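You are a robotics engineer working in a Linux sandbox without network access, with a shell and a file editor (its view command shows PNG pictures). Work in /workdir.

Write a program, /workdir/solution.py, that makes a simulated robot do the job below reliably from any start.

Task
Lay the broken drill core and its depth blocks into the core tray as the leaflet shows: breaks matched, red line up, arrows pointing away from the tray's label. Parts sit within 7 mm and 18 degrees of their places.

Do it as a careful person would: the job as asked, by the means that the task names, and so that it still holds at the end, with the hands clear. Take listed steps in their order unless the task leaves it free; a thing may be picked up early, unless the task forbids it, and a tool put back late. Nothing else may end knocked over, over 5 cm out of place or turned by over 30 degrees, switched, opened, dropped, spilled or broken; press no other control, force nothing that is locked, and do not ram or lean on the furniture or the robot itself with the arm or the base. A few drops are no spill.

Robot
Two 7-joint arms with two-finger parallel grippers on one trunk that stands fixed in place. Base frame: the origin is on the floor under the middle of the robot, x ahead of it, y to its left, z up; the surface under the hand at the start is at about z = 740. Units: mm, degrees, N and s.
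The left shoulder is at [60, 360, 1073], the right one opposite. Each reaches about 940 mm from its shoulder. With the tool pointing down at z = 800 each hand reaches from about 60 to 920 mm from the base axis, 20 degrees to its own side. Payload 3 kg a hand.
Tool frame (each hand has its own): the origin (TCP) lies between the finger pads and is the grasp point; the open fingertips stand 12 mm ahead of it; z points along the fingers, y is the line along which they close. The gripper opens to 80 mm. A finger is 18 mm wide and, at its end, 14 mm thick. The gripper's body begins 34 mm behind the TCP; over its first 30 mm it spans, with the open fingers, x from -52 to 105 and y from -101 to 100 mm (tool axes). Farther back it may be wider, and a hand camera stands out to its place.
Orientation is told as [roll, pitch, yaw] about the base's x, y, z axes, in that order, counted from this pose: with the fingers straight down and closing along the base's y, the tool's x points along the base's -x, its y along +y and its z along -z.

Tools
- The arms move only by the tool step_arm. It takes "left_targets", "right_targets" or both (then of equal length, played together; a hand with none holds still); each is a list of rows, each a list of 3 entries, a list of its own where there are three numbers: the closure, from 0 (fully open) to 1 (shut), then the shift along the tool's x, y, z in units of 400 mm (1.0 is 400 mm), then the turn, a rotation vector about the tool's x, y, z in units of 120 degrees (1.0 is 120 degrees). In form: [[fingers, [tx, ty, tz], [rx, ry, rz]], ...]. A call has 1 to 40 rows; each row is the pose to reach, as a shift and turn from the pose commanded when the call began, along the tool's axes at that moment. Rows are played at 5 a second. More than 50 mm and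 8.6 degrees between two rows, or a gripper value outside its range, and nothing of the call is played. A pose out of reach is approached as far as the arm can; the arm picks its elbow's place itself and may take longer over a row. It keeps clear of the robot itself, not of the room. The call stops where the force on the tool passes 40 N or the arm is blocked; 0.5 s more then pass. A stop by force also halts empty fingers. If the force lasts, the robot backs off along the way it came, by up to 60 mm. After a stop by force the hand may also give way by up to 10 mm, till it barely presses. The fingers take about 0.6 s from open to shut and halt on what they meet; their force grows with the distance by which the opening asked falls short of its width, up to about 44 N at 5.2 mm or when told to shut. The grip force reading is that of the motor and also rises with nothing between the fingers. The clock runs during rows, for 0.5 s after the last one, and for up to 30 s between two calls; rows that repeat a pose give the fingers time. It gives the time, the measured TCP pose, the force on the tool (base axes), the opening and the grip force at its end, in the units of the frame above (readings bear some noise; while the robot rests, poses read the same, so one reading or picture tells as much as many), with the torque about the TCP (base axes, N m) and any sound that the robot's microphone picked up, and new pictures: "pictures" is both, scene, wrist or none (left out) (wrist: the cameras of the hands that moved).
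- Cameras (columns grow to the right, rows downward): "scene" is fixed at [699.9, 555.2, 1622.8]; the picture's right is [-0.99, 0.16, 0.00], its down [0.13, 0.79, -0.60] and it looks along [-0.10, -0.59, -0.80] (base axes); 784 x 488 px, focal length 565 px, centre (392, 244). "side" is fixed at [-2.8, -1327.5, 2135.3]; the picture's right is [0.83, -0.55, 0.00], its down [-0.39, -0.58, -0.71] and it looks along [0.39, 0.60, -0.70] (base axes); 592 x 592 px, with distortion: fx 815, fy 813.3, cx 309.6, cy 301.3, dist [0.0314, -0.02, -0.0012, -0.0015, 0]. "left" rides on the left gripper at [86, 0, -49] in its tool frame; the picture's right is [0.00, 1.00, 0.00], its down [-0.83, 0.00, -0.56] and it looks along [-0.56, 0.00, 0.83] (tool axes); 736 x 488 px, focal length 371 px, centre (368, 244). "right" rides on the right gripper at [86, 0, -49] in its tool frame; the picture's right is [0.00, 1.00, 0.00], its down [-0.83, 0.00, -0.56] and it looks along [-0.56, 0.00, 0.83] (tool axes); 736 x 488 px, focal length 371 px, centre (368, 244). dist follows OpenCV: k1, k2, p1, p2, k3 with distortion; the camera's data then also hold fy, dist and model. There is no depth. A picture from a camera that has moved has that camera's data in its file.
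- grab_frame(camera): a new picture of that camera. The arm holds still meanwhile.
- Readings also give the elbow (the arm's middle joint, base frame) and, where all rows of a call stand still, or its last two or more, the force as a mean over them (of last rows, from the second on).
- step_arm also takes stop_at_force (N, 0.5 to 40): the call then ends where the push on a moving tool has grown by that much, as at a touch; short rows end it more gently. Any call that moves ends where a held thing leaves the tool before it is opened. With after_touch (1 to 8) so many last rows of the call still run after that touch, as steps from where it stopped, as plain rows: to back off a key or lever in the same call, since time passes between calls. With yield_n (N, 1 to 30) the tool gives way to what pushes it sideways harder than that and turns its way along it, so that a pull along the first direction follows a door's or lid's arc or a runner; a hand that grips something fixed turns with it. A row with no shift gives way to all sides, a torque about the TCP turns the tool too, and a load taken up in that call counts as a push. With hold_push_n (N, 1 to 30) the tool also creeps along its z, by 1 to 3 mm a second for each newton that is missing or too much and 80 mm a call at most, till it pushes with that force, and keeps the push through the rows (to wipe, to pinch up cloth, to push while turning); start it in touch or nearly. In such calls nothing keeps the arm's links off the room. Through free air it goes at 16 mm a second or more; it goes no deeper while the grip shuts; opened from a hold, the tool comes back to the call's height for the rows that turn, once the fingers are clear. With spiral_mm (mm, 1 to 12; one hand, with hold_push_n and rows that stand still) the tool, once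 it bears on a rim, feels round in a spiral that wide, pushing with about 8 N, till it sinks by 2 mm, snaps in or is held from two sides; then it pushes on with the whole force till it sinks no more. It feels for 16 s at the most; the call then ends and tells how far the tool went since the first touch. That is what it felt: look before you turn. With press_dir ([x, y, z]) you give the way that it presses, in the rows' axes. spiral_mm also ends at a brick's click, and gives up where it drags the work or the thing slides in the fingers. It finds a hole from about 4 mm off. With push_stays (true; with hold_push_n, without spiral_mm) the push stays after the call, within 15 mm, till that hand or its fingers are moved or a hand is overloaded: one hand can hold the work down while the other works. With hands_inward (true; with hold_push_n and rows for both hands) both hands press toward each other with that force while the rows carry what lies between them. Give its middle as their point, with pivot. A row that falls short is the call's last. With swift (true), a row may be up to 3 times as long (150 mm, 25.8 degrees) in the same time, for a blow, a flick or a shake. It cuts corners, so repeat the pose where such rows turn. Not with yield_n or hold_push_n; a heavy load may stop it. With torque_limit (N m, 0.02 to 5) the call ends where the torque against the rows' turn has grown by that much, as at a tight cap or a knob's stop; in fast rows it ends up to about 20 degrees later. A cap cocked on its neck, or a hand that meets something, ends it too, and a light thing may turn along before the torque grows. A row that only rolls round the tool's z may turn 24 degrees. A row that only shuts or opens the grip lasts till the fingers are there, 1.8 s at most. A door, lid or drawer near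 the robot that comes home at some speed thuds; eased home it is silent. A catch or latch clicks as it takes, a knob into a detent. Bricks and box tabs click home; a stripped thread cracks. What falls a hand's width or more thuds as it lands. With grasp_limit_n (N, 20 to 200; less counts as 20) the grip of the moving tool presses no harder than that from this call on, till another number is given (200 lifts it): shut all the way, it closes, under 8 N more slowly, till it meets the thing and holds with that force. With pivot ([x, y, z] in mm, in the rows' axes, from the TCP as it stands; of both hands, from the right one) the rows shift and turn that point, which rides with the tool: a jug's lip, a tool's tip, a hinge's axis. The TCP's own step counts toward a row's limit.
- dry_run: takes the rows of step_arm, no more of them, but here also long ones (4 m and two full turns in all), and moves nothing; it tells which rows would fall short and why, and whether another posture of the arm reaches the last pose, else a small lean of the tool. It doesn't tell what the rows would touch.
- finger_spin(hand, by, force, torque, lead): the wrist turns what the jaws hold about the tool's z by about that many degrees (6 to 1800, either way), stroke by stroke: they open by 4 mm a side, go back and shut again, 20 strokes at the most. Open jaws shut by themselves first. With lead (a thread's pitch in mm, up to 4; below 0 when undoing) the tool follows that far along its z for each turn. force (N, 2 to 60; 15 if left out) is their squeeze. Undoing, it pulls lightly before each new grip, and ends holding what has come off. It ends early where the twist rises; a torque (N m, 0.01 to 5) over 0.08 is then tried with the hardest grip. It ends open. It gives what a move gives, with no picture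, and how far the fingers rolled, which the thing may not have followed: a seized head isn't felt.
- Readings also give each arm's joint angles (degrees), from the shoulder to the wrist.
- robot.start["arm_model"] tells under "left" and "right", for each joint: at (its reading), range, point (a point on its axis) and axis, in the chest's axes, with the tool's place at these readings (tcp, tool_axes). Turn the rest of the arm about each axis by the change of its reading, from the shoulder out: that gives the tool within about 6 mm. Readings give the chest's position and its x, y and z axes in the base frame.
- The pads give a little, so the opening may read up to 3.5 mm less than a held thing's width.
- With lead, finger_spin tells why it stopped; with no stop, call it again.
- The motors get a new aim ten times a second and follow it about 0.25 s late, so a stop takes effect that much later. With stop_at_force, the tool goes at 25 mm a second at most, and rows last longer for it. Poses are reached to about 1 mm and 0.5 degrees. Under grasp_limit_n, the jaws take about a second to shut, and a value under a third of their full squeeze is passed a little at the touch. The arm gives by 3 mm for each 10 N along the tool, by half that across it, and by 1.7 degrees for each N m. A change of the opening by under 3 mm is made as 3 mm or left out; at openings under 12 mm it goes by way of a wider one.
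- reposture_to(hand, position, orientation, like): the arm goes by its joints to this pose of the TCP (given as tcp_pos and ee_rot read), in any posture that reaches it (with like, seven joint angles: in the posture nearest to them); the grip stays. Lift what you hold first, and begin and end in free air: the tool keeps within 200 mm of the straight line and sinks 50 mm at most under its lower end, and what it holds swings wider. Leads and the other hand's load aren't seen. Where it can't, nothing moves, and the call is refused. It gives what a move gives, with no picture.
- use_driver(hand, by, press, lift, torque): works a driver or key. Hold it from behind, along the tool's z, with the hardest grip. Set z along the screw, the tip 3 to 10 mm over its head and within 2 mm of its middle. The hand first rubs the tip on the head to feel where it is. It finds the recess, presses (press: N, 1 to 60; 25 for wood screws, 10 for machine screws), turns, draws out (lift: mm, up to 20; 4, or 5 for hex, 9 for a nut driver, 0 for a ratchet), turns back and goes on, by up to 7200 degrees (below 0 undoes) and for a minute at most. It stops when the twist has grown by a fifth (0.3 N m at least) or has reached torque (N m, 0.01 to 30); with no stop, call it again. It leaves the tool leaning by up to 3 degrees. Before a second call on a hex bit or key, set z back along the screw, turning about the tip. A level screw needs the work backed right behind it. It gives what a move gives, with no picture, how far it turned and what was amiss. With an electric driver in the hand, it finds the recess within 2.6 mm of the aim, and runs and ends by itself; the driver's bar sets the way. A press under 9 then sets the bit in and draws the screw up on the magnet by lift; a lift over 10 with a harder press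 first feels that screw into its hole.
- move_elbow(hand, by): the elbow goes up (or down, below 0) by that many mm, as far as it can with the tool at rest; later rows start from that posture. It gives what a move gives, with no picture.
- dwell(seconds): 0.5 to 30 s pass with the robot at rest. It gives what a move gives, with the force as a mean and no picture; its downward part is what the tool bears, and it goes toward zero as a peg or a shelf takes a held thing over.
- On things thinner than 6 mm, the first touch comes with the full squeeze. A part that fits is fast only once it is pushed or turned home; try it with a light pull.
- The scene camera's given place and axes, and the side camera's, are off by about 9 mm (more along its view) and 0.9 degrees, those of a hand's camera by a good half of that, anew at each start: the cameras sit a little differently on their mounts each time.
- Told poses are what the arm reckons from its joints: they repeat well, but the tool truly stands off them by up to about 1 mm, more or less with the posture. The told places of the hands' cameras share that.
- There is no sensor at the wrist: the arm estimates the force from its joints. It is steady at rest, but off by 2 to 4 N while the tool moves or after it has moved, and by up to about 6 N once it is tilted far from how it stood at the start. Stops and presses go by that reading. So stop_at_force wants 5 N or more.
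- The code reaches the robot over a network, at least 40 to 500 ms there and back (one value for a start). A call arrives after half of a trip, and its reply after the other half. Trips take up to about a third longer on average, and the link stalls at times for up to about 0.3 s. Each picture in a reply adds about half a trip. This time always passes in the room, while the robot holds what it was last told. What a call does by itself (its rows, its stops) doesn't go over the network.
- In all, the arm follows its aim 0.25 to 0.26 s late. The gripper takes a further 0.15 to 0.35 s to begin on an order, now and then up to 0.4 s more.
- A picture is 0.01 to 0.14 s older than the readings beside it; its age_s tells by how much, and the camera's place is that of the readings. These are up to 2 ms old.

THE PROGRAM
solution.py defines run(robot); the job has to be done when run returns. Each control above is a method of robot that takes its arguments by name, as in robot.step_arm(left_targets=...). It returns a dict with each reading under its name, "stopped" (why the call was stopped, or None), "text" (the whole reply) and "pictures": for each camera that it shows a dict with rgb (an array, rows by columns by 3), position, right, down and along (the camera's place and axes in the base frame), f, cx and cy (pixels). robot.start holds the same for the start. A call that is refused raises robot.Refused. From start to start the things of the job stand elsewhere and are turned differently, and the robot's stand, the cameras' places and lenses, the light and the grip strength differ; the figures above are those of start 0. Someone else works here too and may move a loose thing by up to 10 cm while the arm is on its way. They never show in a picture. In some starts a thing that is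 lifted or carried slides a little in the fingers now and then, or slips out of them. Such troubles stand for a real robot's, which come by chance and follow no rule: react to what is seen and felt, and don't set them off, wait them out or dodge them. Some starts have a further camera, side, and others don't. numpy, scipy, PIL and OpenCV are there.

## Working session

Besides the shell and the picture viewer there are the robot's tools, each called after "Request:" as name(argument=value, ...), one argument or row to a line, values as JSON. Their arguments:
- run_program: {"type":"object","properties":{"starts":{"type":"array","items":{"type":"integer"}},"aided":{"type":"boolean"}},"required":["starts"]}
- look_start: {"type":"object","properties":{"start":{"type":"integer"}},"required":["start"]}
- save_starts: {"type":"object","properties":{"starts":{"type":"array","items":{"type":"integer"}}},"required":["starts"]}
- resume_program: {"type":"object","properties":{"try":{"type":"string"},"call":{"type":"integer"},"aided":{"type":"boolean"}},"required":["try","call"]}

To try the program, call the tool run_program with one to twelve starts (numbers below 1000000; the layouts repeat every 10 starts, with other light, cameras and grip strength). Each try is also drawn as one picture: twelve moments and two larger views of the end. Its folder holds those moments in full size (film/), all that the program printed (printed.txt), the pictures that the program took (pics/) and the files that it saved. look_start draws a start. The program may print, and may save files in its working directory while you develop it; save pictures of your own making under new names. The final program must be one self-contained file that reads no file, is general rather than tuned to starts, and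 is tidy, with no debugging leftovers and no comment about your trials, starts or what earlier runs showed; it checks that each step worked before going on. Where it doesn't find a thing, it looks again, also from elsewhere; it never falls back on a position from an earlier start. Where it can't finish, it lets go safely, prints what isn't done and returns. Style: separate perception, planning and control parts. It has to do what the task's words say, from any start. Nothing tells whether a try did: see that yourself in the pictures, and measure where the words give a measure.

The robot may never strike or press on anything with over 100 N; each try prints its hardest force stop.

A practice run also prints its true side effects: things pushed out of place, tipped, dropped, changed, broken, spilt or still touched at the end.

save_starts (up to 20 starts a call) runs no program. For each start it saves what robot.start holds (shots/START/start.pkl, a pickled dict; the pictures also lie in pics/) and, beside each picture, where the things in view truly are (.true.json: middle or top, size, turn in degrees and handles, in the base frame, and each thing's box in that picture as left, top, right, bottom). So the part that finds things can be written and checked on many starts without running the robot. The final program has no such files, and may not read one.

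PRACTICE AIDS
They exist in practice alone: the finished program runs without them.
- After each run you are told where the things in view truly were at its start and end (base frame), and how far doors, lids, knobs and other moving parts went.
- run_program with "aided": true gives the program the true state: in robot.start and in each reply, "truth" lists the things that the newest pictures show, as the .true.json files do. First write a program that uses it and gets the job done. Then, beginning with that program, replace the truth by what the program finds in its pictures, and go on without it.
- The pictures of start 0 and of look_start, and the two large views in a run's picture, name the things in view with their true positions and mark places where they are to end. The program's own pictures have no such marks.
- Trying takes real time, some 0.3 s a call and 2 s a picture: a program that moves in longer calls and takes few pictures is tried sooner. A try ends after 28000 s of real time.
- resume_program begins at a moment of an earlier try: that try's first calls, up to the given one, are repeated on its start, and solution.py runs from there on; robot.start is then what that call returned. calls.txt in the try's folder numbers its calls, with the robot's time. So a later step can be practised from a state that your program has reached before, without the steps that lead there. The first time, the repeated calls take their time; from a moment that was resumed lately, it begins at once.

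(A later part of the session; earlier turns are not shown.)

```bash
cd /workdir && cat src/c_find.py src/d_scene.py
```

```text
# ======================================================================================
# Perception: finding things
# ======================================================================================

CELL = 4.0
GROUND = grid(np.arange(380, 1040, CELL), np.arange(-1000, 760, CELL), [0])[:, :, 0]


def usual_table_colour(pictures, height):
    """The table's colour in a camera: that which best explains the commonest colours in its pictures."""
    points = GROUND[::2, ::2].reshape(-1, 3) + height * Z
    colours = np.concatenate([sample(log_colours(picture.rgb, 1.5), picture.project(points))[picture.shows(points)]
                              for picture in pictures])
    tints, casts = cKDTree(colours[:, :2]), grid(np.arange(-0.1, 0.3, 0.01), np.arange(-0.4, 0, 0.01)).reshape(-1, 2)
    counts = [tints.query_ball_point(casts + COLOURS[name][0][0][:2], 0.025, return_length=True)
              for name in ("table", "pale", "tray", "wood")]
    middle = casts[np.sqrt(counts).sum(axis=0).argmax()]
    for _ in range(3):
        middle = np.median(colours[tints.query_ball_point(middle[:2], 0.03)], axis=0)
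    return middle


def ground_map(pictures, colour, height):
    """How much of a colour the pictures show at each cell of a level plane."""
    return seen_share(pictures, [picture.share(colour) for picture in pictures], GROUND + height * Z)


def peaks_of(scores, least, apart):
    """The cells of a map's peaks, best first."""
    scores = scores.copy()
    while scores.max() > least:
        cell = np.unravel_index(scores.argmax(), scores.shape)
        yield cell
        scores[norm(GROUND - GROUND[cell]) < apart] = least


def board_guesses(pictures, shape, height):
    """For each flat thing like the tray that may lie on the table, its rough poses at four quarter turns."""
    shares = ground_map(pictures, shape.colour, height + 14) - ground_map(pictures, "table", height + 14)
    cells = grid(*[np.arange(-54, 55) * CELL] * 2, [0])[:, :, 0]
    scores = []
    for yaw in range(0, 180, 2):
        outside = (np.abs(local(pose(yaw=yaw), cells)) - shape.high)[..., :2].max(axis=-1) - 6
        weights = np.clip(-outside / CELL, -1, 1) * np.clip((24 - outside) / CELL, 0, 1)
        scores.append(cv2.filter2D(shares, -1, weights / weights.clip(0).sum()))
    scores = np.array(scores)
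    for peak in peaks_of(scores.max(axis=0), 0.45, 200):
        near = norm(GROUND - GROUND[peak]) < 40
        yaws = 2 * scores[:, peak[0], peak[1]].argmax() + np.arange(0, 360, 90)
        yield [pose(GROUND[near][scores[yaw % 180 // 2][near].argmax()] + height * Z, yaw) for yaw in yaws]


def spots_like(pictures, shape, height):
    """Places where the pictures show a patch of a part's colour amid the table, a rack or the tray."""
    radii = norm(grid(*[np.arange(-17, 18) * CELL] * 2))
    disc, ring = np.exp(-0.5 * (radii / 11) ** 2), (radii > 45) & (radii < 68)
    points, scores = GROUND + (height + 20) * Z, 0.0
    for picture in pictures:
        pixels = picture.project(points)
        shown = sample(picture.open, pixels) * (unit(picture.eye - points)[..., 2] > 0.42)
        own = shown * sample(picture.body(shape), pixels)
        seen, around, ground = (cv2.filter2D(image, -1, ring / ring.sum())
                                for image in (shown, own, shown * sample(picture.share("ground"), pixels)))
        seen = np.maximum(seen, 0.3)
        patch = cv2.filter2D(own, -1, disc / disc.sum()) - around / seen
        scores = np.maximum(scores, patch * np.minimum(2 * ground / seen, 1))
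    return [points[cell] for cell in itertools.islice(peaks_of(scores, 0.4, 45), 24)]


def overlap(pictures, shape, frame, scale=1.0, neighbours=()):
    """The area of a shape's outline in the pictures, less its neighbours', and how much of it has its colour."""
    bodies = [apply(frame, shape.corners * scale)] + [apply(other.pose, other.shape.corners) for other in neighbours]
    total = np.zeros(2)
    for picture in pictures:
        outlines = [cv2.convexHull((8 * picture.project(corners)).astype(np.int32))[:, 0] for corners in bodies]
        low, high = (outlines[0].min(axis=0) // 8).clip(0), (outlines[0].max(axis=0) // 8 + 2).clip(0)
        window = np.s_[low[1]:high[1], low[0]:high[0]]
        if picture.open[window].size:
            mask = np.zeros_like(picture.open[window])
            for outline in outlines:
                cv2.fillConvexPoly(mask, outline - 8 * low, int(outline is outlines[0]), shift=3)
            mask *= picture.open[window]
            pixel = local(picture.pose, frame[:3, 3])[2] / picture.focal
            total += np.array([mask.sum(), (mask * picture.body(shape)[window]).sum()]) * pixel ** 2
    return total / len(pictures)


def contrast(pictures, shape, frame, others=()):
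    """How much more of a shape's colour lies within its outline than just outside it, from 0 to 1."""
    neighbours = [other for other in others if isinstance(other, Part) and norm((other.pose - frame)[:3, 3]) < 100]
    inner = overlap(pictures, shape, frame, 1.0, neighbours)
    outer = overlap(pictures, shape, frame, 1 + 8 / shape.high, neighbours) - inner
    return inner[1] / max(inner[0], 200) - outer[1] / max(outer[0], 200)


def match_outline(pictures, shape, frames):
    """Takes the best of some poses, and shifts and turns it until it covers the most of the shape's colour."""
    def gain(frame):
        return overlap(pictures, shape, frame) @ [-0.5, 1]

    best = max(frames, key=gain)
    most = gain(best)
    axes = [X, Y] + [unit(picture.eye - best[:3, 3]) for picture in pictures[:-1]]
    for size in (8, 4, 2):
        steps = [(sign * size * axis, None) for axis in axes for sign in (1, -1)]
        steps += [(0, sign * 2 * size * Z) for sign in (1, -1)]
        for _ in range(6):
            before = most
            for step in steps:
                trial = moved(best, *step)
                if (value := gain(trial)) > most:
                    best, most = trial, value
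            if most == before:
                break
    return best


def match_mark(pictures, shape, frame):
    """Rolls a core's pose until its mark lies on the red in the pictures, or is out of sight if they show none."""
    frames = frame @ np.array([pose((x, 0, 0), roll=roll) for roll in range(-180, 180, 3) for x in (-3, 0, 3)])
    points, scores = apply(frames, shape.mark), 0.0
    for picture in pictures:
        plain = picture.camera.table_colour[0] + COLOURS[shape.colour][0][0][0]
        redness = np.clip((picture.colours()[..., 0] / 3 - plain) / 0.4, 0, 1) * picture.body(shape)
        facing = (unit(picture.eye - frames[:, :3, 3]) * frames[:, :3, 2]).sum(axis=1)
        scores += np.clip(2 * facing, 0, 1) * sample(picture.open * (redness - 0.25), picture.project(points)).mean(1)
        scores -= 0.01 * facing
    return frames[scores.argmax()]


def best_views(pictures, shape, spot):
    """Up to three pictures from different places that show a patch of the shape's colour well."""
    def worth(picture):
        middle, around = (picture.project(spot + size * np.array([X, -X, Y, -Y])) for size in (10, 40))
        own = (sample(picture.body(shape), middle) * sample(picture.open, middle)).mean()
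        return (own * (0.2 + sample(picture.open, around).mean()) / norm(picture.eye - spot)) ** 2 * (picture.eye - spot)[2]

    views = []
    for picture in sorted(pictures, key=worth, reverse=True):
        if all(norm(picture.eye - view.eye) > 60 and worth(picture) > 0.15 * worth(view) for view in views):
            views.append(picture)
    return views[:3]


def seen_through(picture, shape, frame):
    """The share of a part's top through which the picture shows the ground; near 0 if the part is there."""
    points = apply(frame, 0.75 * shape.skin)
    pixels = picture.project(points[points[:, 2] >= np.percentile(points[:, 2], 70)])
    shown, ground, own = (sample(image, pixels) for image in (picture.open, picture.share("ground"), picture.body(shape)))
    return (shown * np.minimum(ground, 1 - own)).mean()


def fit_part(views, shape, guess, others, **options):
    """Like fit, with a score that also weighs the part's colour and how much of it is in view."""
    frame, score, count = fit(views, shape, guess, others, **options)
    shown = max(view.shows(apply(frame, shape.skin)).mean() for view in views)
    return Fit(frame, score * contrast(views, shape, frame, others) * np.clip(2 * shown - 0.6, 0, 1), count)


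def rough_poses(views, shape, spot):
    """The poses in which a part's outline matches the patch of colour at a spot."""
    guesses = [match_outline(views, shape, [pose(spot, yaw) @ moved(rest, -20 * Z) for yaw in range(0, 360, 20)])
               for rest in shape.outlines]
    guesses = [guess for guess in guesses if contrast(views, shape, guess) > 0.4]
    if isinstance(shape, Core):
        guesses = [match_mark(views, shape, guess @ pose(yaw=yaw)) for guess in guesses for yaw in (0, 180)]
        guesses = [match_mark(views, shape, match_outline(views, shape, [guess])) for guess in guesses]
    return guesses


def stereo_points(first, second, known):
    """Points on the textured surfaces in two pictures taken side by side, but for those on known convex bodies."""
    right = unit(second.eye - first.eye)
    down = unit(np.cross(first.pose[:3, 2], right))
    pixels = grid(*map(np.arange, first.open.shape))[..., ::-1] - first.centre
    rays = pixels @ [right, down] + first.focal * np.cross(right, down)
    greys = [sample(cv2.GaussianBlur(picture.rgb[..., 1], (0, 0), 0.8), picture.project(picture.eye + rays))
             for picture in (first, second)]
    matcher = cv2.StereoSGBM_create(0, 128, 5, 200, 800, disp12MaxDiff=1, uniquenessRatio=20,
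                                    speckleWindowSize=150, speckleRange=1)
    disparity = matcher.compute(*(np.pad(grey, ((0, 0), (128, 0))) for grey in greys))[:, 128:] / 16
    textured = np.abs(cv2.Sobel(cv2.GaussianBlur(np.log(greys[0] + np.float32(30)), (0, 0), 1), -1, 1, 0)) > 0.12
    keep = textured & (800 * disparity > first.focal * norm(second.eye - first.eye))
    points = first.eye + rays[keep] * norm(second.eye - first.eye) / disparity[keep][:, None]
    points = points[::len(points) // 30000 + 1]
    colours = [sample(picture.colours(), picture.project(points)) for picture in (first, second)]
    shown = [sample(cv2.erode(picture.open - picture.mask(known), np.ones((25, 25))), picture.project(points))
             for picture in (first, second)]
    return points[(np.minimum(*shown) > 0.99) & (norm(colours[0] - colours[1]) < 0.2)]


def vacant(pictures, points):
    """Which points are in free air for sure, as a picture shows the table or a rack through them."""
    result = np.zeros(points.shape[:-1], bool)
    for picture in pictures:
        ground = cv2.erode(picture.open * (picture.share("table") + picture.share("wood")), np.ones((7, 7)))
        result |= sample(ground, picture.project(points)) > 0.8
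    return result


def find_leaflet(pictures, tray):
    """The leaflet's stand: the sloping plane beyond the tray on which all pictures agree about the print; or None."""
    def plane(step):
        return pose(tray[:3, 3] + (step[0], 0, 80), step[1] - 90, 0, LEAFLET_SLOPE)

    def accord(step):
        points, details = apply(plane(step), patch), []
        for picture, grey in zip(pictures, greys):
            pixels = picture.project(points)
            slopes = cv2.Sobel(cv2.GaussianBlur(sample(grey, pixels), (0, 0), 1.5), -1, 0, 1)
            details.append(np.tanh(4.5 * slopes) * cv2.erode(sample(picture.open, pixels), np.ones((7, 7))))
        return np.square(sum(details)).sum() / (np.square(details).sum() + 1e-6)

    patch = grid(np.arange(-150, 150, 3), np.arange(-60, 60, 3), [0])[:, :, 0]
    greys = [cv2.GaussianBlur(picture.colours()[..., 2], (0, 0), 1.5) for picture in pictures]
    steps = grid(np.arange(130, 290, 4), np.arange(-20, 21, 4)).reshape(-1, 2)
    accords = [accord(step) for step in steps]
    if max(accords) < 1.5 * np.median(accords):
        return None
    frame = plane(max(steps[np.argmax(accords)] + grid(*[np.arange(-3, 4)] * 2).reshape(-1, 2), key=accord))
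    frame = frame @ pose((0, (tray[2, 3] - frame[2, 3]) / frame[2, 1], 0))
    along = np.arange(-450, 450, 2)
    runs = ndimage.label(vacant(pictures, apply(frame, grid(along, np.arange(24, 120, 3), [0]))).mean((1, 2)) < 0.6)[0]
    along = along[runs == runs[len(runs) // 2]]
    return Thing(leaflet_stand(along[[0, -1]]), frame @ pose(roll=-LEAFLET_SLOPE))


class Scene:
    """What is known of the table and of the things on it."""
    DOUBTFUL, FAIR, SURE, BEYOND_DOUBT, LIKELIER = 0.22, 0.35, 0.5, 0.8, 1.12

    def __init__(self):
        self.parts = [Part(name, shape, pose((x, y, TRAY_FLOOR - shape.low[2])))
                      for y, row in LEAFLET for name, x, shape in row]
        self.tray, self.racks = Thing(TRAY), []
        self.height = TABLE_HEIGHT
        self.bare = np.zeros(GROUND.shape[:2], bool)
        self.leaflet, self.clutter = None, cKDTree(np.empty((0, 3)))

    def boards(self):
        return [] if self.tray.pose is None else [self.tray, Thing(LABEL, self.tray.pose)] + self.racks

    def known_parts(self, without=None):
        return [part for part in self.parts if part.pose is not None and part is not without]

    def things(self, without=None):
        return self.boards() + self.known_parts(without)

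    def solids(self, without=None):
        return self.things(without) + ([self.leaflet] if self.leaflet else [])

    def places(self, part):
        return [self.tray.pose @ part.place @ turn for turn in part.shape.symmetries]

    def misfit(self, part, frame=None):
        """How far a part is, or would be at some pose, off its place, in mm and in degrees."""
        frame = part.pose if frame is None else frame
        if frame is None:
            return np.inf, np.inf
        steps = inverse(np.array(self.places(part))) @ frame
        return norm(steps[0, :3, 3]), norm(turn_of(steps)).min()

    def find_tray(self, pictures):
        """Finds the tray roughly, and its label's end by the colour."""
        label = grid(np.arange(-182, -164, 3), np.arange(-60, 61, 10), [5]).reshape(-1, 3)
        pale = [picture.share("pale") for picture in pictures]
        self.tray.pose = max(next(board_guesses(pictures, TRAY, self.height), [])[::2], default=None,
                             key=lambda guess: seen_share(pictures, pale, apply(guess, label)).mean())
        return self.tray.pose is not None

    def calibrate(self, pictures, cameras):
        """Fits the tray's pose and the cameras' mounts together, from other guesses too if need be."""
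        for shift in (0 * Z, -7 * Z, 7 * Z, 8 * X, -8 * X):
            found = fit(pictures, TRAY, moved(self.tray.pose, shift), reaches=(16, 12, 8, 5, 3, 2, 1, 1),
                        slack=(20, 20, 4, 0.05, 0.05, 5), cameras=cameras)
            if found.score > 0.7:
                self.tray.pose, self.height = found.pose, found.pose[2, 3]
                return True
            for picture in pictures:
                picture.camera.mount = pose()
                picture.locate()
        return False

    def fit_board(self, pictures, shape, guess):
        views = sorted(pictures, key=lambda picture: -picture.shows(apply(guess, shape.corners)).sum())[:4]
        return fit(views, shape, guess, self.known_parts(), (7, 5, 3, 2, 1.5), (10, 10, 0.3, 0.05, 0.05, 4))

    def check_tray(self, picture):
        """Measures the tray anew from close by, and tells whether it is still there."""
        found = fit([picture], TRAY, self.tray.pose, self.known_parts(), (4, 2, 1, 1), (0.5, 2, 0.1, 0.02, 0.02, 0.3))
        if found.score > self.FAIR:
            self.tray.pose = moved(found.pose, (self.height - found.pose[2, 3]) * Z)
        return found.score > self.FAIR or found.count < 30

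    def find_racks(self, pictures):
        fits = [max((self.fit_board(pictures, RACK, guess) for guess in guesses[:2]), key=score_of)
                for guesses in board_guesses(pictures, RACK, self.height)]
        self.racks = [Thing(RACK, found.pose) for found in fits if found.score > 0.25]

    def find_clutter(self, pairs, pictures):
        """Maps all else that stands up from the table as a cloud of points, with the room under it taken as solid."""
        def unexplained(points):
            points = points[(points[:, 2] > self.height + 25) & ~vacant(pictures, points)]
            for thing in self.solids():
                points = points[thing.distance(points, 30) > 25]
            return points

        known = [apply(thing.pose, thing.shape.corners) for thing in self.solids()]
        cloud = unexplained(np.concatenate([stereo_points(*pair, known) for pair in pairs]))
        cloud = thinned(cloud[cKDTree(cloud).query_ball_point(cloud, 10, return_length=True) >= 10], 4)
        beneath = thinned(np.concatenate([cloud - drop * Z for drop in range(8, 400, 8)]), 8)
        self.clutter = cKDTree(np.concatenate([cloud, unexplained(beneath)]))

    def note_bare_table(self, picture):
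        points = GROUND + self.height * Z
        steep = unit(picture.eye - points)[..., 2] > 0.5
        self.bare |= steep & (sample(picture.open * picture.share("table"), picture.project(points)) > 0.7)

    def over_table(self, frame):
        rows, columns = np.abs(GROUND[:, 0, 0] - frame[0, 3]) < 22, np.abs(GROUND[0, :, 1] - frame[1, 3]) < 22
        foot = np.array([[*frame[:2, 3], self.height]])
        return self.bare[rows][:, columns].any() or any(board.distance(foot, 60)[0] < 60 for board in self.boards())

    def floor_under(self, frame):
        """How high above the table the channels lie at a place; 0 off the tray and the racks."""
        return max((TRAY_FLOOR if board is self.tray else RACK_FLOOR for board in [self.tray] + self.racks
                    if (np.abs(local(board.pose, frame[:3, 3]))[:2] < board.shape.high[:2]).all()), default=0.0)

    def plausible(self, pictures, part, frame):
        """Whether a pose puts a part on the table, in no other thing's room and nowhere seen to be empty."""
        body = apply(frame, 0.6 * part.shape.skin)
        return (self.over_table(frame) and 0 < body[:, 2].min() - self.height < 60
                and all(thing.distance(body, 1).min() > 0 for thing in self.solids(part))
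                and all(seen_through(picture, part.shape, frame) < 0.3 for picture in pictures))

    def fit_lying(self, views, part, frame):
        """Fits a part near a pose, given that it lies level on the table or in a channel."""
        rest, rolls = part.shape.rests_near(frame)[0], isinstance(part.shape, Core)
        yaw, _, roll = angles_of(frame @ inverse(rest))
        level = pose(frame[:3, 3], yaw, 0, roll * rolls) @ moved(rest, -rest[:3, 3])
        ray, rise = views[0].eye - level[:3, 3], self.height + self.floor_under(frame) + rest[2, 3] - level[2, 3]
        found = fit_part(views, part.shape, moved(level, rise * ray / ray[2]), self.things(part), reaches=(3, 1.5, 1),
                         slack=(8, 8, 0.05, 15 if rolls else 0.2, 0.2, 15), axes=pose(yaw=yaw))
        return found._replace(score=found.score * self.LIKELIER)

    def best_fit(self, pictures, views, part, guesses):
        """The best plausible fit of a part to some of the pictures, from any of some rough poses."""
        def weighed(found):
            if isinstance(part.shape, Core):
                oddness = all(unit(local(found.pose, view.eye))[2] < 0.2 for view in views)
            else:
                oddness = 2 * (found.pose[2, 2] < 0.7)
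            return found._replace(score=found.score / self.LIKELIER ** oddness)

        fits = []
        for guess in guesses:
            free = fit_part(views, part.shape, guess, self.things(part))
            if free.score > 0.1:
                lying = self.fit_lying(views, part, free.pose)
                afloat = alike(free.pose, lying.pose, 15, np.degrees(7 / norm(part.shape.high)))
                fits += [lying, free._replace(score=free.score / self.LIKELIER ** (2 * afloat))]
        return max((weighed(found) for found in fits if self.plausible(pictures, part, found.pose)),
                   key=score_of, default=NO_FIT)

    def sighting(self, pictures, part, spot):
        """The best fit of a part to the patch of colour at a spot."""
        found, views = NO_FIT, None
        for _ in range(2):
            spot = np.r_[spot[:2], self.height + 20]
            if views != (views := best_views(pictures, part.shape, spot)):
                found = self.best_fit(pictures, views, part, rough_poses(views, part.shape, spot))
            if found.score > self.DOUBTFUL:
                spot = found.pose[:3, 3]
        return found

    def find_parts(self, pictures):
        """Looks for all parts that have no known pose. Doubtful sightings are kept as clues."""
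        missing = [part for part in self.parts if part.pose is None and not part.held]
        sightings = [(self.sighting(pictures, part, spot), part) for part in missing
                     for spot in spots_like(pictures, part.shape, self.height) if self.over_table(pose(spot))]
        for found, part in sorted(sightings, key=lambda pair: -pair[0].score):
            if part.pose is None and found.score > self.DOUBTFUL and self.plausible([], part, found.pose):
                if found.score > self.SURE:
                    part.pose = found.pose
                    self.clutter = cKDTree(self.clutter.data[part.distance(self.clutter.data, 30) > 25])
                elif not any(alike(clue, found.pose, 30, 180) for clue in part.clues):
                    part.clues.append(found.pose)

    def measure(self, picture, part):
        """Fits a part anew near its known pose, or notes that it isn't there."""
        views = [picture]
        found = max(self.fit_lying(views, part, part.pose), self.best_fit(views, views, part, [part.pose]), key=score_of)
        if found.score < self.BEYOND_DOUBT:
            found = max(found, self.sighting(views, part, part.pose[:3, 3]), key=score_of)
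        if found.score > self.FAIR:
            frames = found.pose @ np.array(part.shape.symmetries)
            part.pose = frames[norm(turn_of(inverse(part.pose) @ frames)).argmin()]
        else:
            part.lose()

    def review(self, picture, sought=()):
        """Takes in a new picture: measures the sought parts anew, and notes which others have left or turned up."""
        self.note_bare_table(picture)
        for part in self.known_parts():
            if part not in sought and seen_through(picture, part.shape, part.pose) > 0.4:
                part.lose()
        for part in sought:
            self.measure(picture, part)
        self.find_parts([picture])

    def measure_grasp(self, picture, part, tool, grasp):
        """The tool's pose in the frame of the part that it holds, as the picture shows it."""
        slack = (4, 0.4, 4, 6 if isinstance(part.shape, Core) else 1, 8, 1)
        best = Fit(tool @ inverse(grasp), self.FAIR, 0)
        for x, z, pitch in [(0, 0, 0)] + list(itertools.product((0, -10, 10), (4,), (0, -15, 15))):
            guess = tool @ pose((x, 0, z), 0, pitch) @ inverse(grasp)
            best = max(best, fit([picture], part.shape, guess, slack=slack, axes=tool), key=score_of)
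            if best.score > 0.7:
                break
        return inverse(best.pose) @ tool
```

```bash
cd /workdir && cat src/e_plan.py
```

```text
# ======================================================================================
# Planning
# ======================================================================================

Grasps = namedtuple("Grasps", "tools openings costs")
Move = namedtuple("Move", "cost part side grasp opening end lift", defaults=[None] * 6)
NO_MOVE = Move(np.inf)
HOVER, SPARE_OPENING = 55.0, 8.0


def arm_joints(side, tools):
    """Where the wrist and the raised elbow are for these tool poses, and the way from the tool's axis to the wrist."""
    axes, shoulder = tools[:, :3, 2], SHOULDERS[side]
    behind, elbows = tools[:, :3, 3] - WRIST_BEHIND * axes, shoulder
    for _ in range(2):
        aside = unit(np.cross(axes, np.cross(elbows - behind, axes)))
        wrists = behind + WRIST_ASIDE * aside
        span, outward = norm(wrists - shoulder)[:, None], unit(wrists - shoulder)
        along = (span ** 2 + UPPER_ARM ** 2 - FOREARM ** 2) / (2 * span)
        up = np.sqrt(np.maximum(UPPER_ARM ** 2 - along ** 2, 0)) * unit(Z - outward * outward[:, 2:])
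        elbows = shoulder + along * outward + up
    return wrists, elbows, aside


def posture_costs(side, tools):
    """How awkward these tool poses are for the arm; infinite where it can't take them."""
    wrists, elbows, aside = arm_joints(side, tools)
    slack = UPPER_ARM + FOREARM - norm(wrists - SHOULDERS[side])
    twist = np.degrees(np.arctan2((aside * tools[:, :3, 1]).sum(axis=1), (aside * tools[:, :3, 0]).sum(axis=1)))
    twist = np.abs(wrapped(twist + 45 * SIDES[side]))
    bend, tilt = (np.degrees(np.arccos(np.clip((tools[:, :3, 2] * way).sum(axis=1), -1, 1)))
                  for way in (unit(elbows - wrists), -Z))
    costs = (tilt / 25) ** 2 + np.maximum((25 - slack) / 12, 0) ** 2 + np.maximum((twist - 130) / 15, 0) ** 2
    return np.where((slack > 6) & (twist < 158) & (bend > 25) & (tilt < 56), costs, np.inf)


def split(side, tool):
    """A tool pose as position, lean and yaw, with the yaw counted within the range of the arm's last joint."""
    up = -tool[:3, 2]
    lean = unit(np.cross(Z, up)) * np.degrees(np.arccos(np.clip(up[2], -1, 1)))
    yaw = angles_of(moved(tool, turn=-lean) @ FINGERS_DOWN)[0]
    outward = tool[:3, 3] - SHOULDERS[side]
    middle = np.degrees(np.arctan2(outward[1], outward[0])) - 45 * SIDES[side]
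    return np.r_[tool[:3, 3], lean[:2], middle + wrapped(yaw - middle)]


def path_through(side, tools, stride=30.0):
    """Tool poses in short steps from the first of the given ones through the others."""
    path = [tools[0]]
    for start, end in itertools.pairwise(split(side, tool) for tool in tools):
        count = int(np.ceil(max(norm((end - start)[:3]) / stride, norm((end - start)[3:]) / 7.0)))
        path += [moved(tool_pose(step[:3], step[5]), turn=np.r_[step[3:5], 0])
                 for step in np.linspace(start, end, count + 1)[1:]]


def above(tools, height):
    """Tool poses drawn upward in the plane of the pads, so that open fingers slip past what is between them."""
    closing = tools[..., :3, 1]
    return moved(tools, height * unit(Z - closing * closing[..., 2:]))


def pad_depth(pitch):
    """How far a pad reaches below the TCP when the tool is pitched."""
    return PAD_AHEAD * np.cos(np.radians(pitch)) + PAD_HALF_WIDTH * abs(np.sin(np.radians(pitch)))


def grasps_from(holds):
    """Each hold is a frame on the part, how far the pads reach past it, the tool's pitch, the opening and a cost."""
    tools = [frame @ pose((0, 0, pad_depth(pitch) - bite), 0, pitch) @ tool_pose((0, 0, 0), flip)
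             for frame, bite, pitch, _, _ in holds for flip in (0, 180)]
    return Grasps(np.array(tools), *np.repeat([hold[3:] for hold in holds], 2, axis=0).T)


def some_of(grasps, chosen):
    return Grasps(*(values[chosen] for values in grasps))


@functools.cache
def square_grasps(shape):
    """The tool's poses in a part's frame in which the pads lie flat on the part."""
    if isinstance(shape, Core):
        return grasps_from([
            (pose((x, 0, 0), roll=roll), bite, pitch, 2 * Core.RADIUS + SPARE_OPENING, cost + (x / 11) ** 2)
            for x in (0, -12, 12, -24, 24) if abs(x) < shape.length / 2 - 12
            for roll in np.arange(-180, 180, 4.5) for pitch in range(-50, 51, 10)
            for bite, cost in ((9.0, 0.0), (4.8, 0.4), (2.8, 1.5 + abs(pitch) / 10))])
    return grasps_from([
        (pose(yaw=yaw, pitch=quarter), bite, pitch, 2 * half_width + SPARE_OPENING, cost)
        for yaw, half_width in ((0, shape.high[1]), (90, shape.high[0])) for quarter in range(0, 360, 90)
        for pitch in range(-45, 46, 15) for bite, cost in ((6.0, 0.0), (-1.0, 0.4), (-8.5, 1.5))
        if quarter == 0 or bite > 0])


def skew_grasps(part):
    """Grasps aslant across a lying core or by its ends. They only serve to bring it out of an awkward spot."""
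    shape, roll = part.shape, -angles_of(part.pose)[2]
    ways = [(90, 0, bite, cost) for bite, cost in ((9.0, 0), (1.0, 1))]
    ways += [(skew, x, bite, abs(skew) / 18 + abs(x) / 10 + 6 / bite) for skew in (22, -22, 35, -35)
             for x in np.array([0, -1, 1]) * min(shape.length / 2 - 6, 24) for bite in (9.0, 4.0)]
    grasps = grasps_from([(pose(roll=roll) @ pose(yaw=skew, roll=lean) @ pose(x * X), bite, pitch, WIDE_OPEN,
                           cost + abs(lean) / 10) for skew, x, bite, cost in ways
                          for lean in range(-12, 13, 4) for pitch in range(-50, 51, 5)])
    return some_of(grasps, shape.distance(apply(grasps.tools, HAND.fingers(WIDE_OPEN)), 4).min(axis=1) > 2.5)


def squared(move):
    """A move as it is once the jaws have turned a core that lay aslant between them."""
    up, closing = move.part.pose[2, :3], move.grasp[:3, 1]
    turn = moved(pose(), turn=up * np.degrees(np.arctan(closing[0] / (closing @ np.cross(up, X)))))
    return move._replace(grasp=turn @ move.grasp, end=move.end @ turn.T, opening=2 * Core.RADIUS + SPARE_OPENING)


def tilt_of(frame):
    return np.degrees(np.arccos(np.clip(frame[2, 2], -1, 1)))


class Planner:
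    """Chooses moves and paths that keep the hand clear of all that the scene holds."""
    REGRASP, CLUTTER_RADIUS = 12.0, 10.0

    def __init__(self, scene):
        self.scene = scene
        self.mishaps = {side: [] for side in SIDES}

    def room(self, points, without=None, limit=16.0):
        """For each row of points, their least distance from the table and from all that is on it."""
        columns = np.ascontiguousarray(np.moveaxis(points, -1, 0))
        lows, highs = columns.min(axis=2).T - limit, columns.max(axis=2).T + limit
        room = np.minimum(lows[:, 2] - self.scene.height, 0) + limit
        for thing in self.scene.solids(without):
            corners = apply(thing.pose, thing.shape.corners)
            near = ((lows < corners.max(axis=0)) & (highs > corners.min(axis=0))).all(axis=1)
            if near.any():
                room[near] = np.minimum(room[near], thing.distance(points[near], limit).min(axis=1))
        near = self.scene.clutter.query((lows + highs) / 2, distance_upper_bound=400)[0] < norm(highs - lows) / 2
        distances = self.scene.clutter.query(points[near], distance_upper_bound=limit + self.CLUTTER_RADIUS)[0]
        room[near] = np.minimum(room[near], distances.min(axis=1) - self.CLUTTER_RADIUS)
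        return room

    def finger_room(self, tools, openings, without=None, hand=HAND):
        return self.room(apply(tools, hand.fingers(openings)), without)

    def arm_room(self, side, tools, without=None, hand=HAND):
        """The room around the hand's body, the wrist and the forearm."""
        wrists, elbows, aside = arm_joints(side, tools)
        across, forearm = np.cross(tools[:, :3, 2], aside), unit(elbows - wrists)
        balls = [tools[:, :3, 3] - behind * tools[:, :3, 2] for behind in (140, 190, 240)]
        balls += [wrists + 50 * sign * across + back * forearm for sign in (-1, 0, 1) for back in (0, 70, 140)]
        return np.minimum(self.room(apply(tools, hand.body), without), self.room(np.stack(balls, 1), without, 71) - 55)

    def reach_costs(self, side, tools):
        """The cost of gripping or letting go at these tool poses, were there room all round."""
        costs = np.full(len(tools), np.inf)
        upright = (tools[:, 2, 2] < -0.55) & (np.abs(tools[:, 2, 1]) < 0.4)
        costs[upright] = posture_costs(side, tools[upright])
        return costs + sum(5 * alike(tools, mishap, 15, 12) for mishap in self.mishaps[side])

    def room_costs(self, side, part, tools, openings, most_lift, hand=HAND):
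        """The cost of tight room at these tool poses, and how far each has to be raised to clear the fingers."""
        lifts, costs = np.zeros(len(tools)), np.full(len(tools), np.inf)
        fingers = self.finger_room(tools, openings, part, hand)
        while (tight := (fingers < 0.8) & (lifts + 1.0 - fingers <= most_lift)).any():
            lifts[tight] += 1.0 - fingers[tight]
            fingers[tight] = self.finger_room(moved(tools[tight], lifts[tight, None] * Z), openings[tight], part, hand)
        clear = fingers >= 0.8
        if clear.any():
            tools = moved(tools[clear], lifts[clear, None] * Z)
            approach = np.concatenate([tools, above(tools, HOVER / 2), above(tools, HOVER), moved(tools, HOVER * Z)])
            body = self.arm_room(side, approach, part, hand).reshape(4, -1).min(axis=0)
            costs[clear] = np.where(body > 2, 5 * np.exp(-body / 3) + (lifts[clear] / 2.5) ** 2, np.inf)
        return costs, lifts

    def best_move(self, part, start, ends, bound=np.inf, grasps=None, sides=SIDES):
        """The best way to take a part in a single hold from a pose to any of some (pose, extra cost) pairs.

        The cheapest grasps are checked first with the hand's corners, and then with its whole skin.
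        """
        grasps, best = grasps or square_grasps(part.shape), Move(bound)
        options = {}
        for side in sides:
            costs = grasps.costs + self.reach_costs(side, start @ grasps.tools)
            options[side] = some_of(grasps._replace(costs=costs), costs < bound)
        for (end, extra), side in itertools.product(ends, sides):
            tools, openings, floor = some_of(options[side], options[side].costs + extra < best.cost)
            picks, puts = start @ tools, end @ tools
            floor = floor + extra + self.reach_costs(side, puts)
            costs, lifts, checks = floor.copy(), np.zeros(len(floor)), np.zeros(len(floor), int)
            while costs.min(initial=np.inf) < best.cost:
                first = costs.argmin()
                if checks[first] == 2:
                    best = Move(costs[first], part, side, tools[first], openings[first], end, lifts[first])
                    break
                hand, count = ((HAND_CORNERS, 100), (HAND, 6))[checks[first]]
                due = np.flatnonzero((checks == checks[first]) & (costs < best.cost))
                due = due[np.argsort(costs[due])[:count]]
                checks[due] += 1
                costs[due] = floor[due] + self.room_costs(side, part, picks[due], openings[due], 0, hand)[0]
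                due = due[costs[due] < best.cost]
                more, lifts[due] = self.room_costs(side, part, puts[due], openings[due], 6, hand)
                costs[due] += more
        return best if best.side else NO_MOVE

    def goals(self, part, rolls=(0, -4.5, 4.5)):
        """The poses in which a part may be let go at its place; a core rights itself from a slight roll."""
        return [(place @ pose(roll=roll), (roll / 2.5) ** 2) for place in self.scene.places(part)
                for roll in (rolls if isinstance(part.shape, Core) else [0])]

    def free_spots(self, part):
        """Places on the bare table with much room around them, near the robot's middle."""
        points = GROUND + self.scene.height * Z
        bare = self.scene.bare.copy()
        for thing in self.scene.solids():
            bare[thing.distance(points + 10 * Z, 8) < 6] = thing is part and not self.scene.floor_under(part.pose)
        space = ndimage.distance_transform_edt(ndimage.binary_closing(bare)) * CELL
        farthest = np.max([norm((points - shoulder)[..., :2]) for shoulder in SHOULDERS.values()], axis=0)
        worth = (space > 30) * (np.minimum(space, 70) - np.maximum(farthest - 760, 0) / 8)
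        return [points[cell] for cell in itertools.islice(peaks_of(worth, 0, 50), 8)]

    def rests(self, part, attitudes, in_tray=True):
        """Free poses, each with a cost, in which a part can be set down to be taken anew; the cheapest first."""
        rests = [(pose(spot, yaw) @ rest, 2 + 0.3 * rank + 1.5 * abs(np.sin(np.radians(yaw))) + tilt_of(rest) / 2)
                 for rank, spot in enumerate(self.free_spots(part)) for rest in attitudes for yaw in range(0, 360, 45)]
        if in_tray and min(map(tilt_of, attitudes)) < 1:
            rests += [(self.scene.tray.pose @ pose((x, y, part.place[2, 3]), yaw), 0.0)
                      for x in range(-90, 91, 45) for y in (-TRAY_PITCH, 0) if y < part.place[1, 3] for yaw in (0, 180)]
        skins = apply(np.reshape([rest for rest, _ in rests], (-1, 4, 4)), part.shape.skin)
        free = self.room(skins + 2 * Z, part) > 0.5
        for other in self.scene.known_parts(part):
            free &= other.distance(skins, 20).min(axis=1) > 18
        return sorted(itertools.compress(rests, free), key=lambda pair: pair[1])

    def move_on(self, part):
        """The move that takes a part to its place, or else to a rest from which that is easier."""
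        goals = self.goals(part)
        best, found = self.best_move(part, part.pose, goals), 0
        if best.cost < self.REGRASP + 4:
            return best
        attitudes = [rest for rest in part.shape.rests_near(part.pose) if tilt_of(rest) < tilt_of(part.pose) + 9]
        for rest, extra in self.rests(part, attitudes):
            bound = best.cost - self.REGRASP
            if bound <= extra or found == 5:
                break
            move = self.best_move(part, part.pose, [(rest, extra)], bound)
            if move.side:
                own, *others = part.shape.rests_near(rest)
                righter = [(rest @ inverse(own) @ other, self.REGRASP + tilt_of(other) / 3)
                           for other in others if tilt_of(other) < tilt_of(rest) - 9]
                onward = self.best_move(part, rest, goals + righter, bound - move.cost)
                if onward.side:
                    best, found = move._replace(cost=move.cost + onward.cost + self.REGRASP), found + 1
        return best

    def move_aside(self, part):
        """A move that takes a part, as it lies, to a free spot of the table."""
        rests = [(rest, extra) for rest, extra in self.rests(part, part.shape.rests_near(part.pose)[:1], False)
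                 if norm((rest - part.pose)[:2, 3]) > 100]
        grasps = square_grasps(part.shape)
        if isinstance(part.shape, Core) and not self.can_take(part):
            grasps = skew_grasps(part)
        return self.best_move(part, part.pose, rests, grasps=grasps) if self.can_take(part, grasps) else NO_MOVE

    def can_take(self, part, grasps=None):
        return bool(self.best_move(part, part.pose, [(part.pose, 0.0)], 30, grasps).side)

    def next_move(self, part):
        """The next move toward laying a part. It may be that of another part, which is in the way."""
        def loose_within(frame, distance):
            gaps = {other: other.distance(apply(frame, part.shape.skin), distance).min()
                    for other in self.scene.known_parts(part) if self.scene.misfit(other)[0] > 12}
            return sorted((other for other in gaps if gaps[other] < distance), key=gaps.get)

        moves = itertools.chain(map(self.move_aside, loose_within(self.scene.places(part)[0], 15)),
                                map(self.move_on if self.can_take(part) else self.move_aside, [part]),
                                map(self.move_aside, loose_within(part.pose, 90)))
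        return next((move for move in moves if move.side), NO_MOVE)

    def refined(self, move):
        """Much the same move, fitted to the pose that its part is now known to have."""
        grasps = skew_grasps(move.part) if move.opening == WIDE_OPEN else square_grasps(move.part.shape)
        ends = self.goals(move.part) if self.scene.misfit(move.part, move.end)[0] < 1 else [(move.end, 0.0)]
        return self.best_move(move.part, move.part.pose, ends, move.cost + 8,
                              some_of(grasps, alike(grasps.tools, move.grasp, 15, 20)), [move.side])

    def release(self, move, ends):
        """The move, its part already held, led to the best of some (pose, extra cost) pairs."""
        if not ends:
            return NO_MOVE
        tools = np.array([end for end, _ in ends]) @ move.grasp
        costs, lifts = self.room_costs(move.side, move.part, tools, np.full(len(ends), move.opening), 8)
        costs += self.reach_costs(move.side, tools).clip(max=60) + [extra for _, extra in ends]
        best = costs.argmin()
        return move._replace(cost=costs[best], end=ends[best][0], lift=lifts[best]) if costs[best] < np.inf else NO_MOVE

    def entry(self, part, end):
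        """The shift along the tray at which a part comes down clear of its neighbours."""
        shifts = np.arange(-10, 24, 0.5)[:, None] * self.scene.tray.pose[:3, 0]
        slices = np.concatenate([part.shape.corners * (share, 1, 1) for share in np.linspace(0, 1, 15)])
        room = self.room(apply(end, slices) + 8 * Z + shifts[:, None], part, 3.5)
        return shifts[np.argmax(room - 0.02 * norm(shifts))]

    def view_of(self, point, distance):
        """The arm and the tool pose that best show a point from above; None for both where there is none."""
        aim = CAMERA_PLACE + distance * CAMERA_AIM
        yaws, pitches = grid((0, -35, 35), (15, 0, -15, -30)).reshape(-1, 2).T
        tools = np.array([tool_pose(point, yaw, pitch) @ pose(-aim) for yaw, pitch in zip(yaws, pitches)])
        best = np.inf, None, None
        for side in SIDES:
            clear = np.minimum(self.arm_room(side, tools), self.finger_room(tools, WIDE_OPEN)) > 15
            costs = posture_costs(side, tools) + np.abs(yaws) / 50 - pitches / 12 - SIDES[side] * point[1] / 200
            if clear.any() and costs[clear].min() < best[0]:
                best = costs[clear].min(), side, tools[clear][costs[clear].argmin()]
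        return best[1:]

    def route(self, side, start, goal, opening, load=None):
        """A clear path between two tool poses, or None. load is a held part's points in the tool's frame."""
        def drawn_in(tool, pull):
            return moved(tool, rise * Z + pull * unit((SHOULDERS[side] - tool[:3, 3]) * [1, 1, 0]))

        best, least, stride = None, np.inf, 30 if load is None else 20
        for rise, first, last in sorted(itertools.product((0, 25, 70, 150), *[(0, 60, 160, 260)] * 2), key=sum):
            cost = (2 * rise + first + last) / 30
            if cost < least:
                path = path_through(side, [start, drawn_in(start, first), drawn_in(goal, last), goal], stride)
                cost += 20 * np.isinf(posture_costs(side, path[1:-1])).sum()
                cost += 0 if load is None else sum(not self.scene.over_table(tool) for tool in path)
            if cost < least:
                room = np.minimum(self.arm_room(side, path, hand=ROUGH_HAND), self.finger_room(path, opening, hand=ROUGH_HAND))
                room = room if load is None else np.minimum(room, self.room(apply(path, load)))
                cost += np.sum(((14 - room[1:-1]).clip(0) / 5) ** 4)
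                if cost < least and room.min() > min(1.5, room[0] - 1):
                    best, least = path, cost
        return best
```

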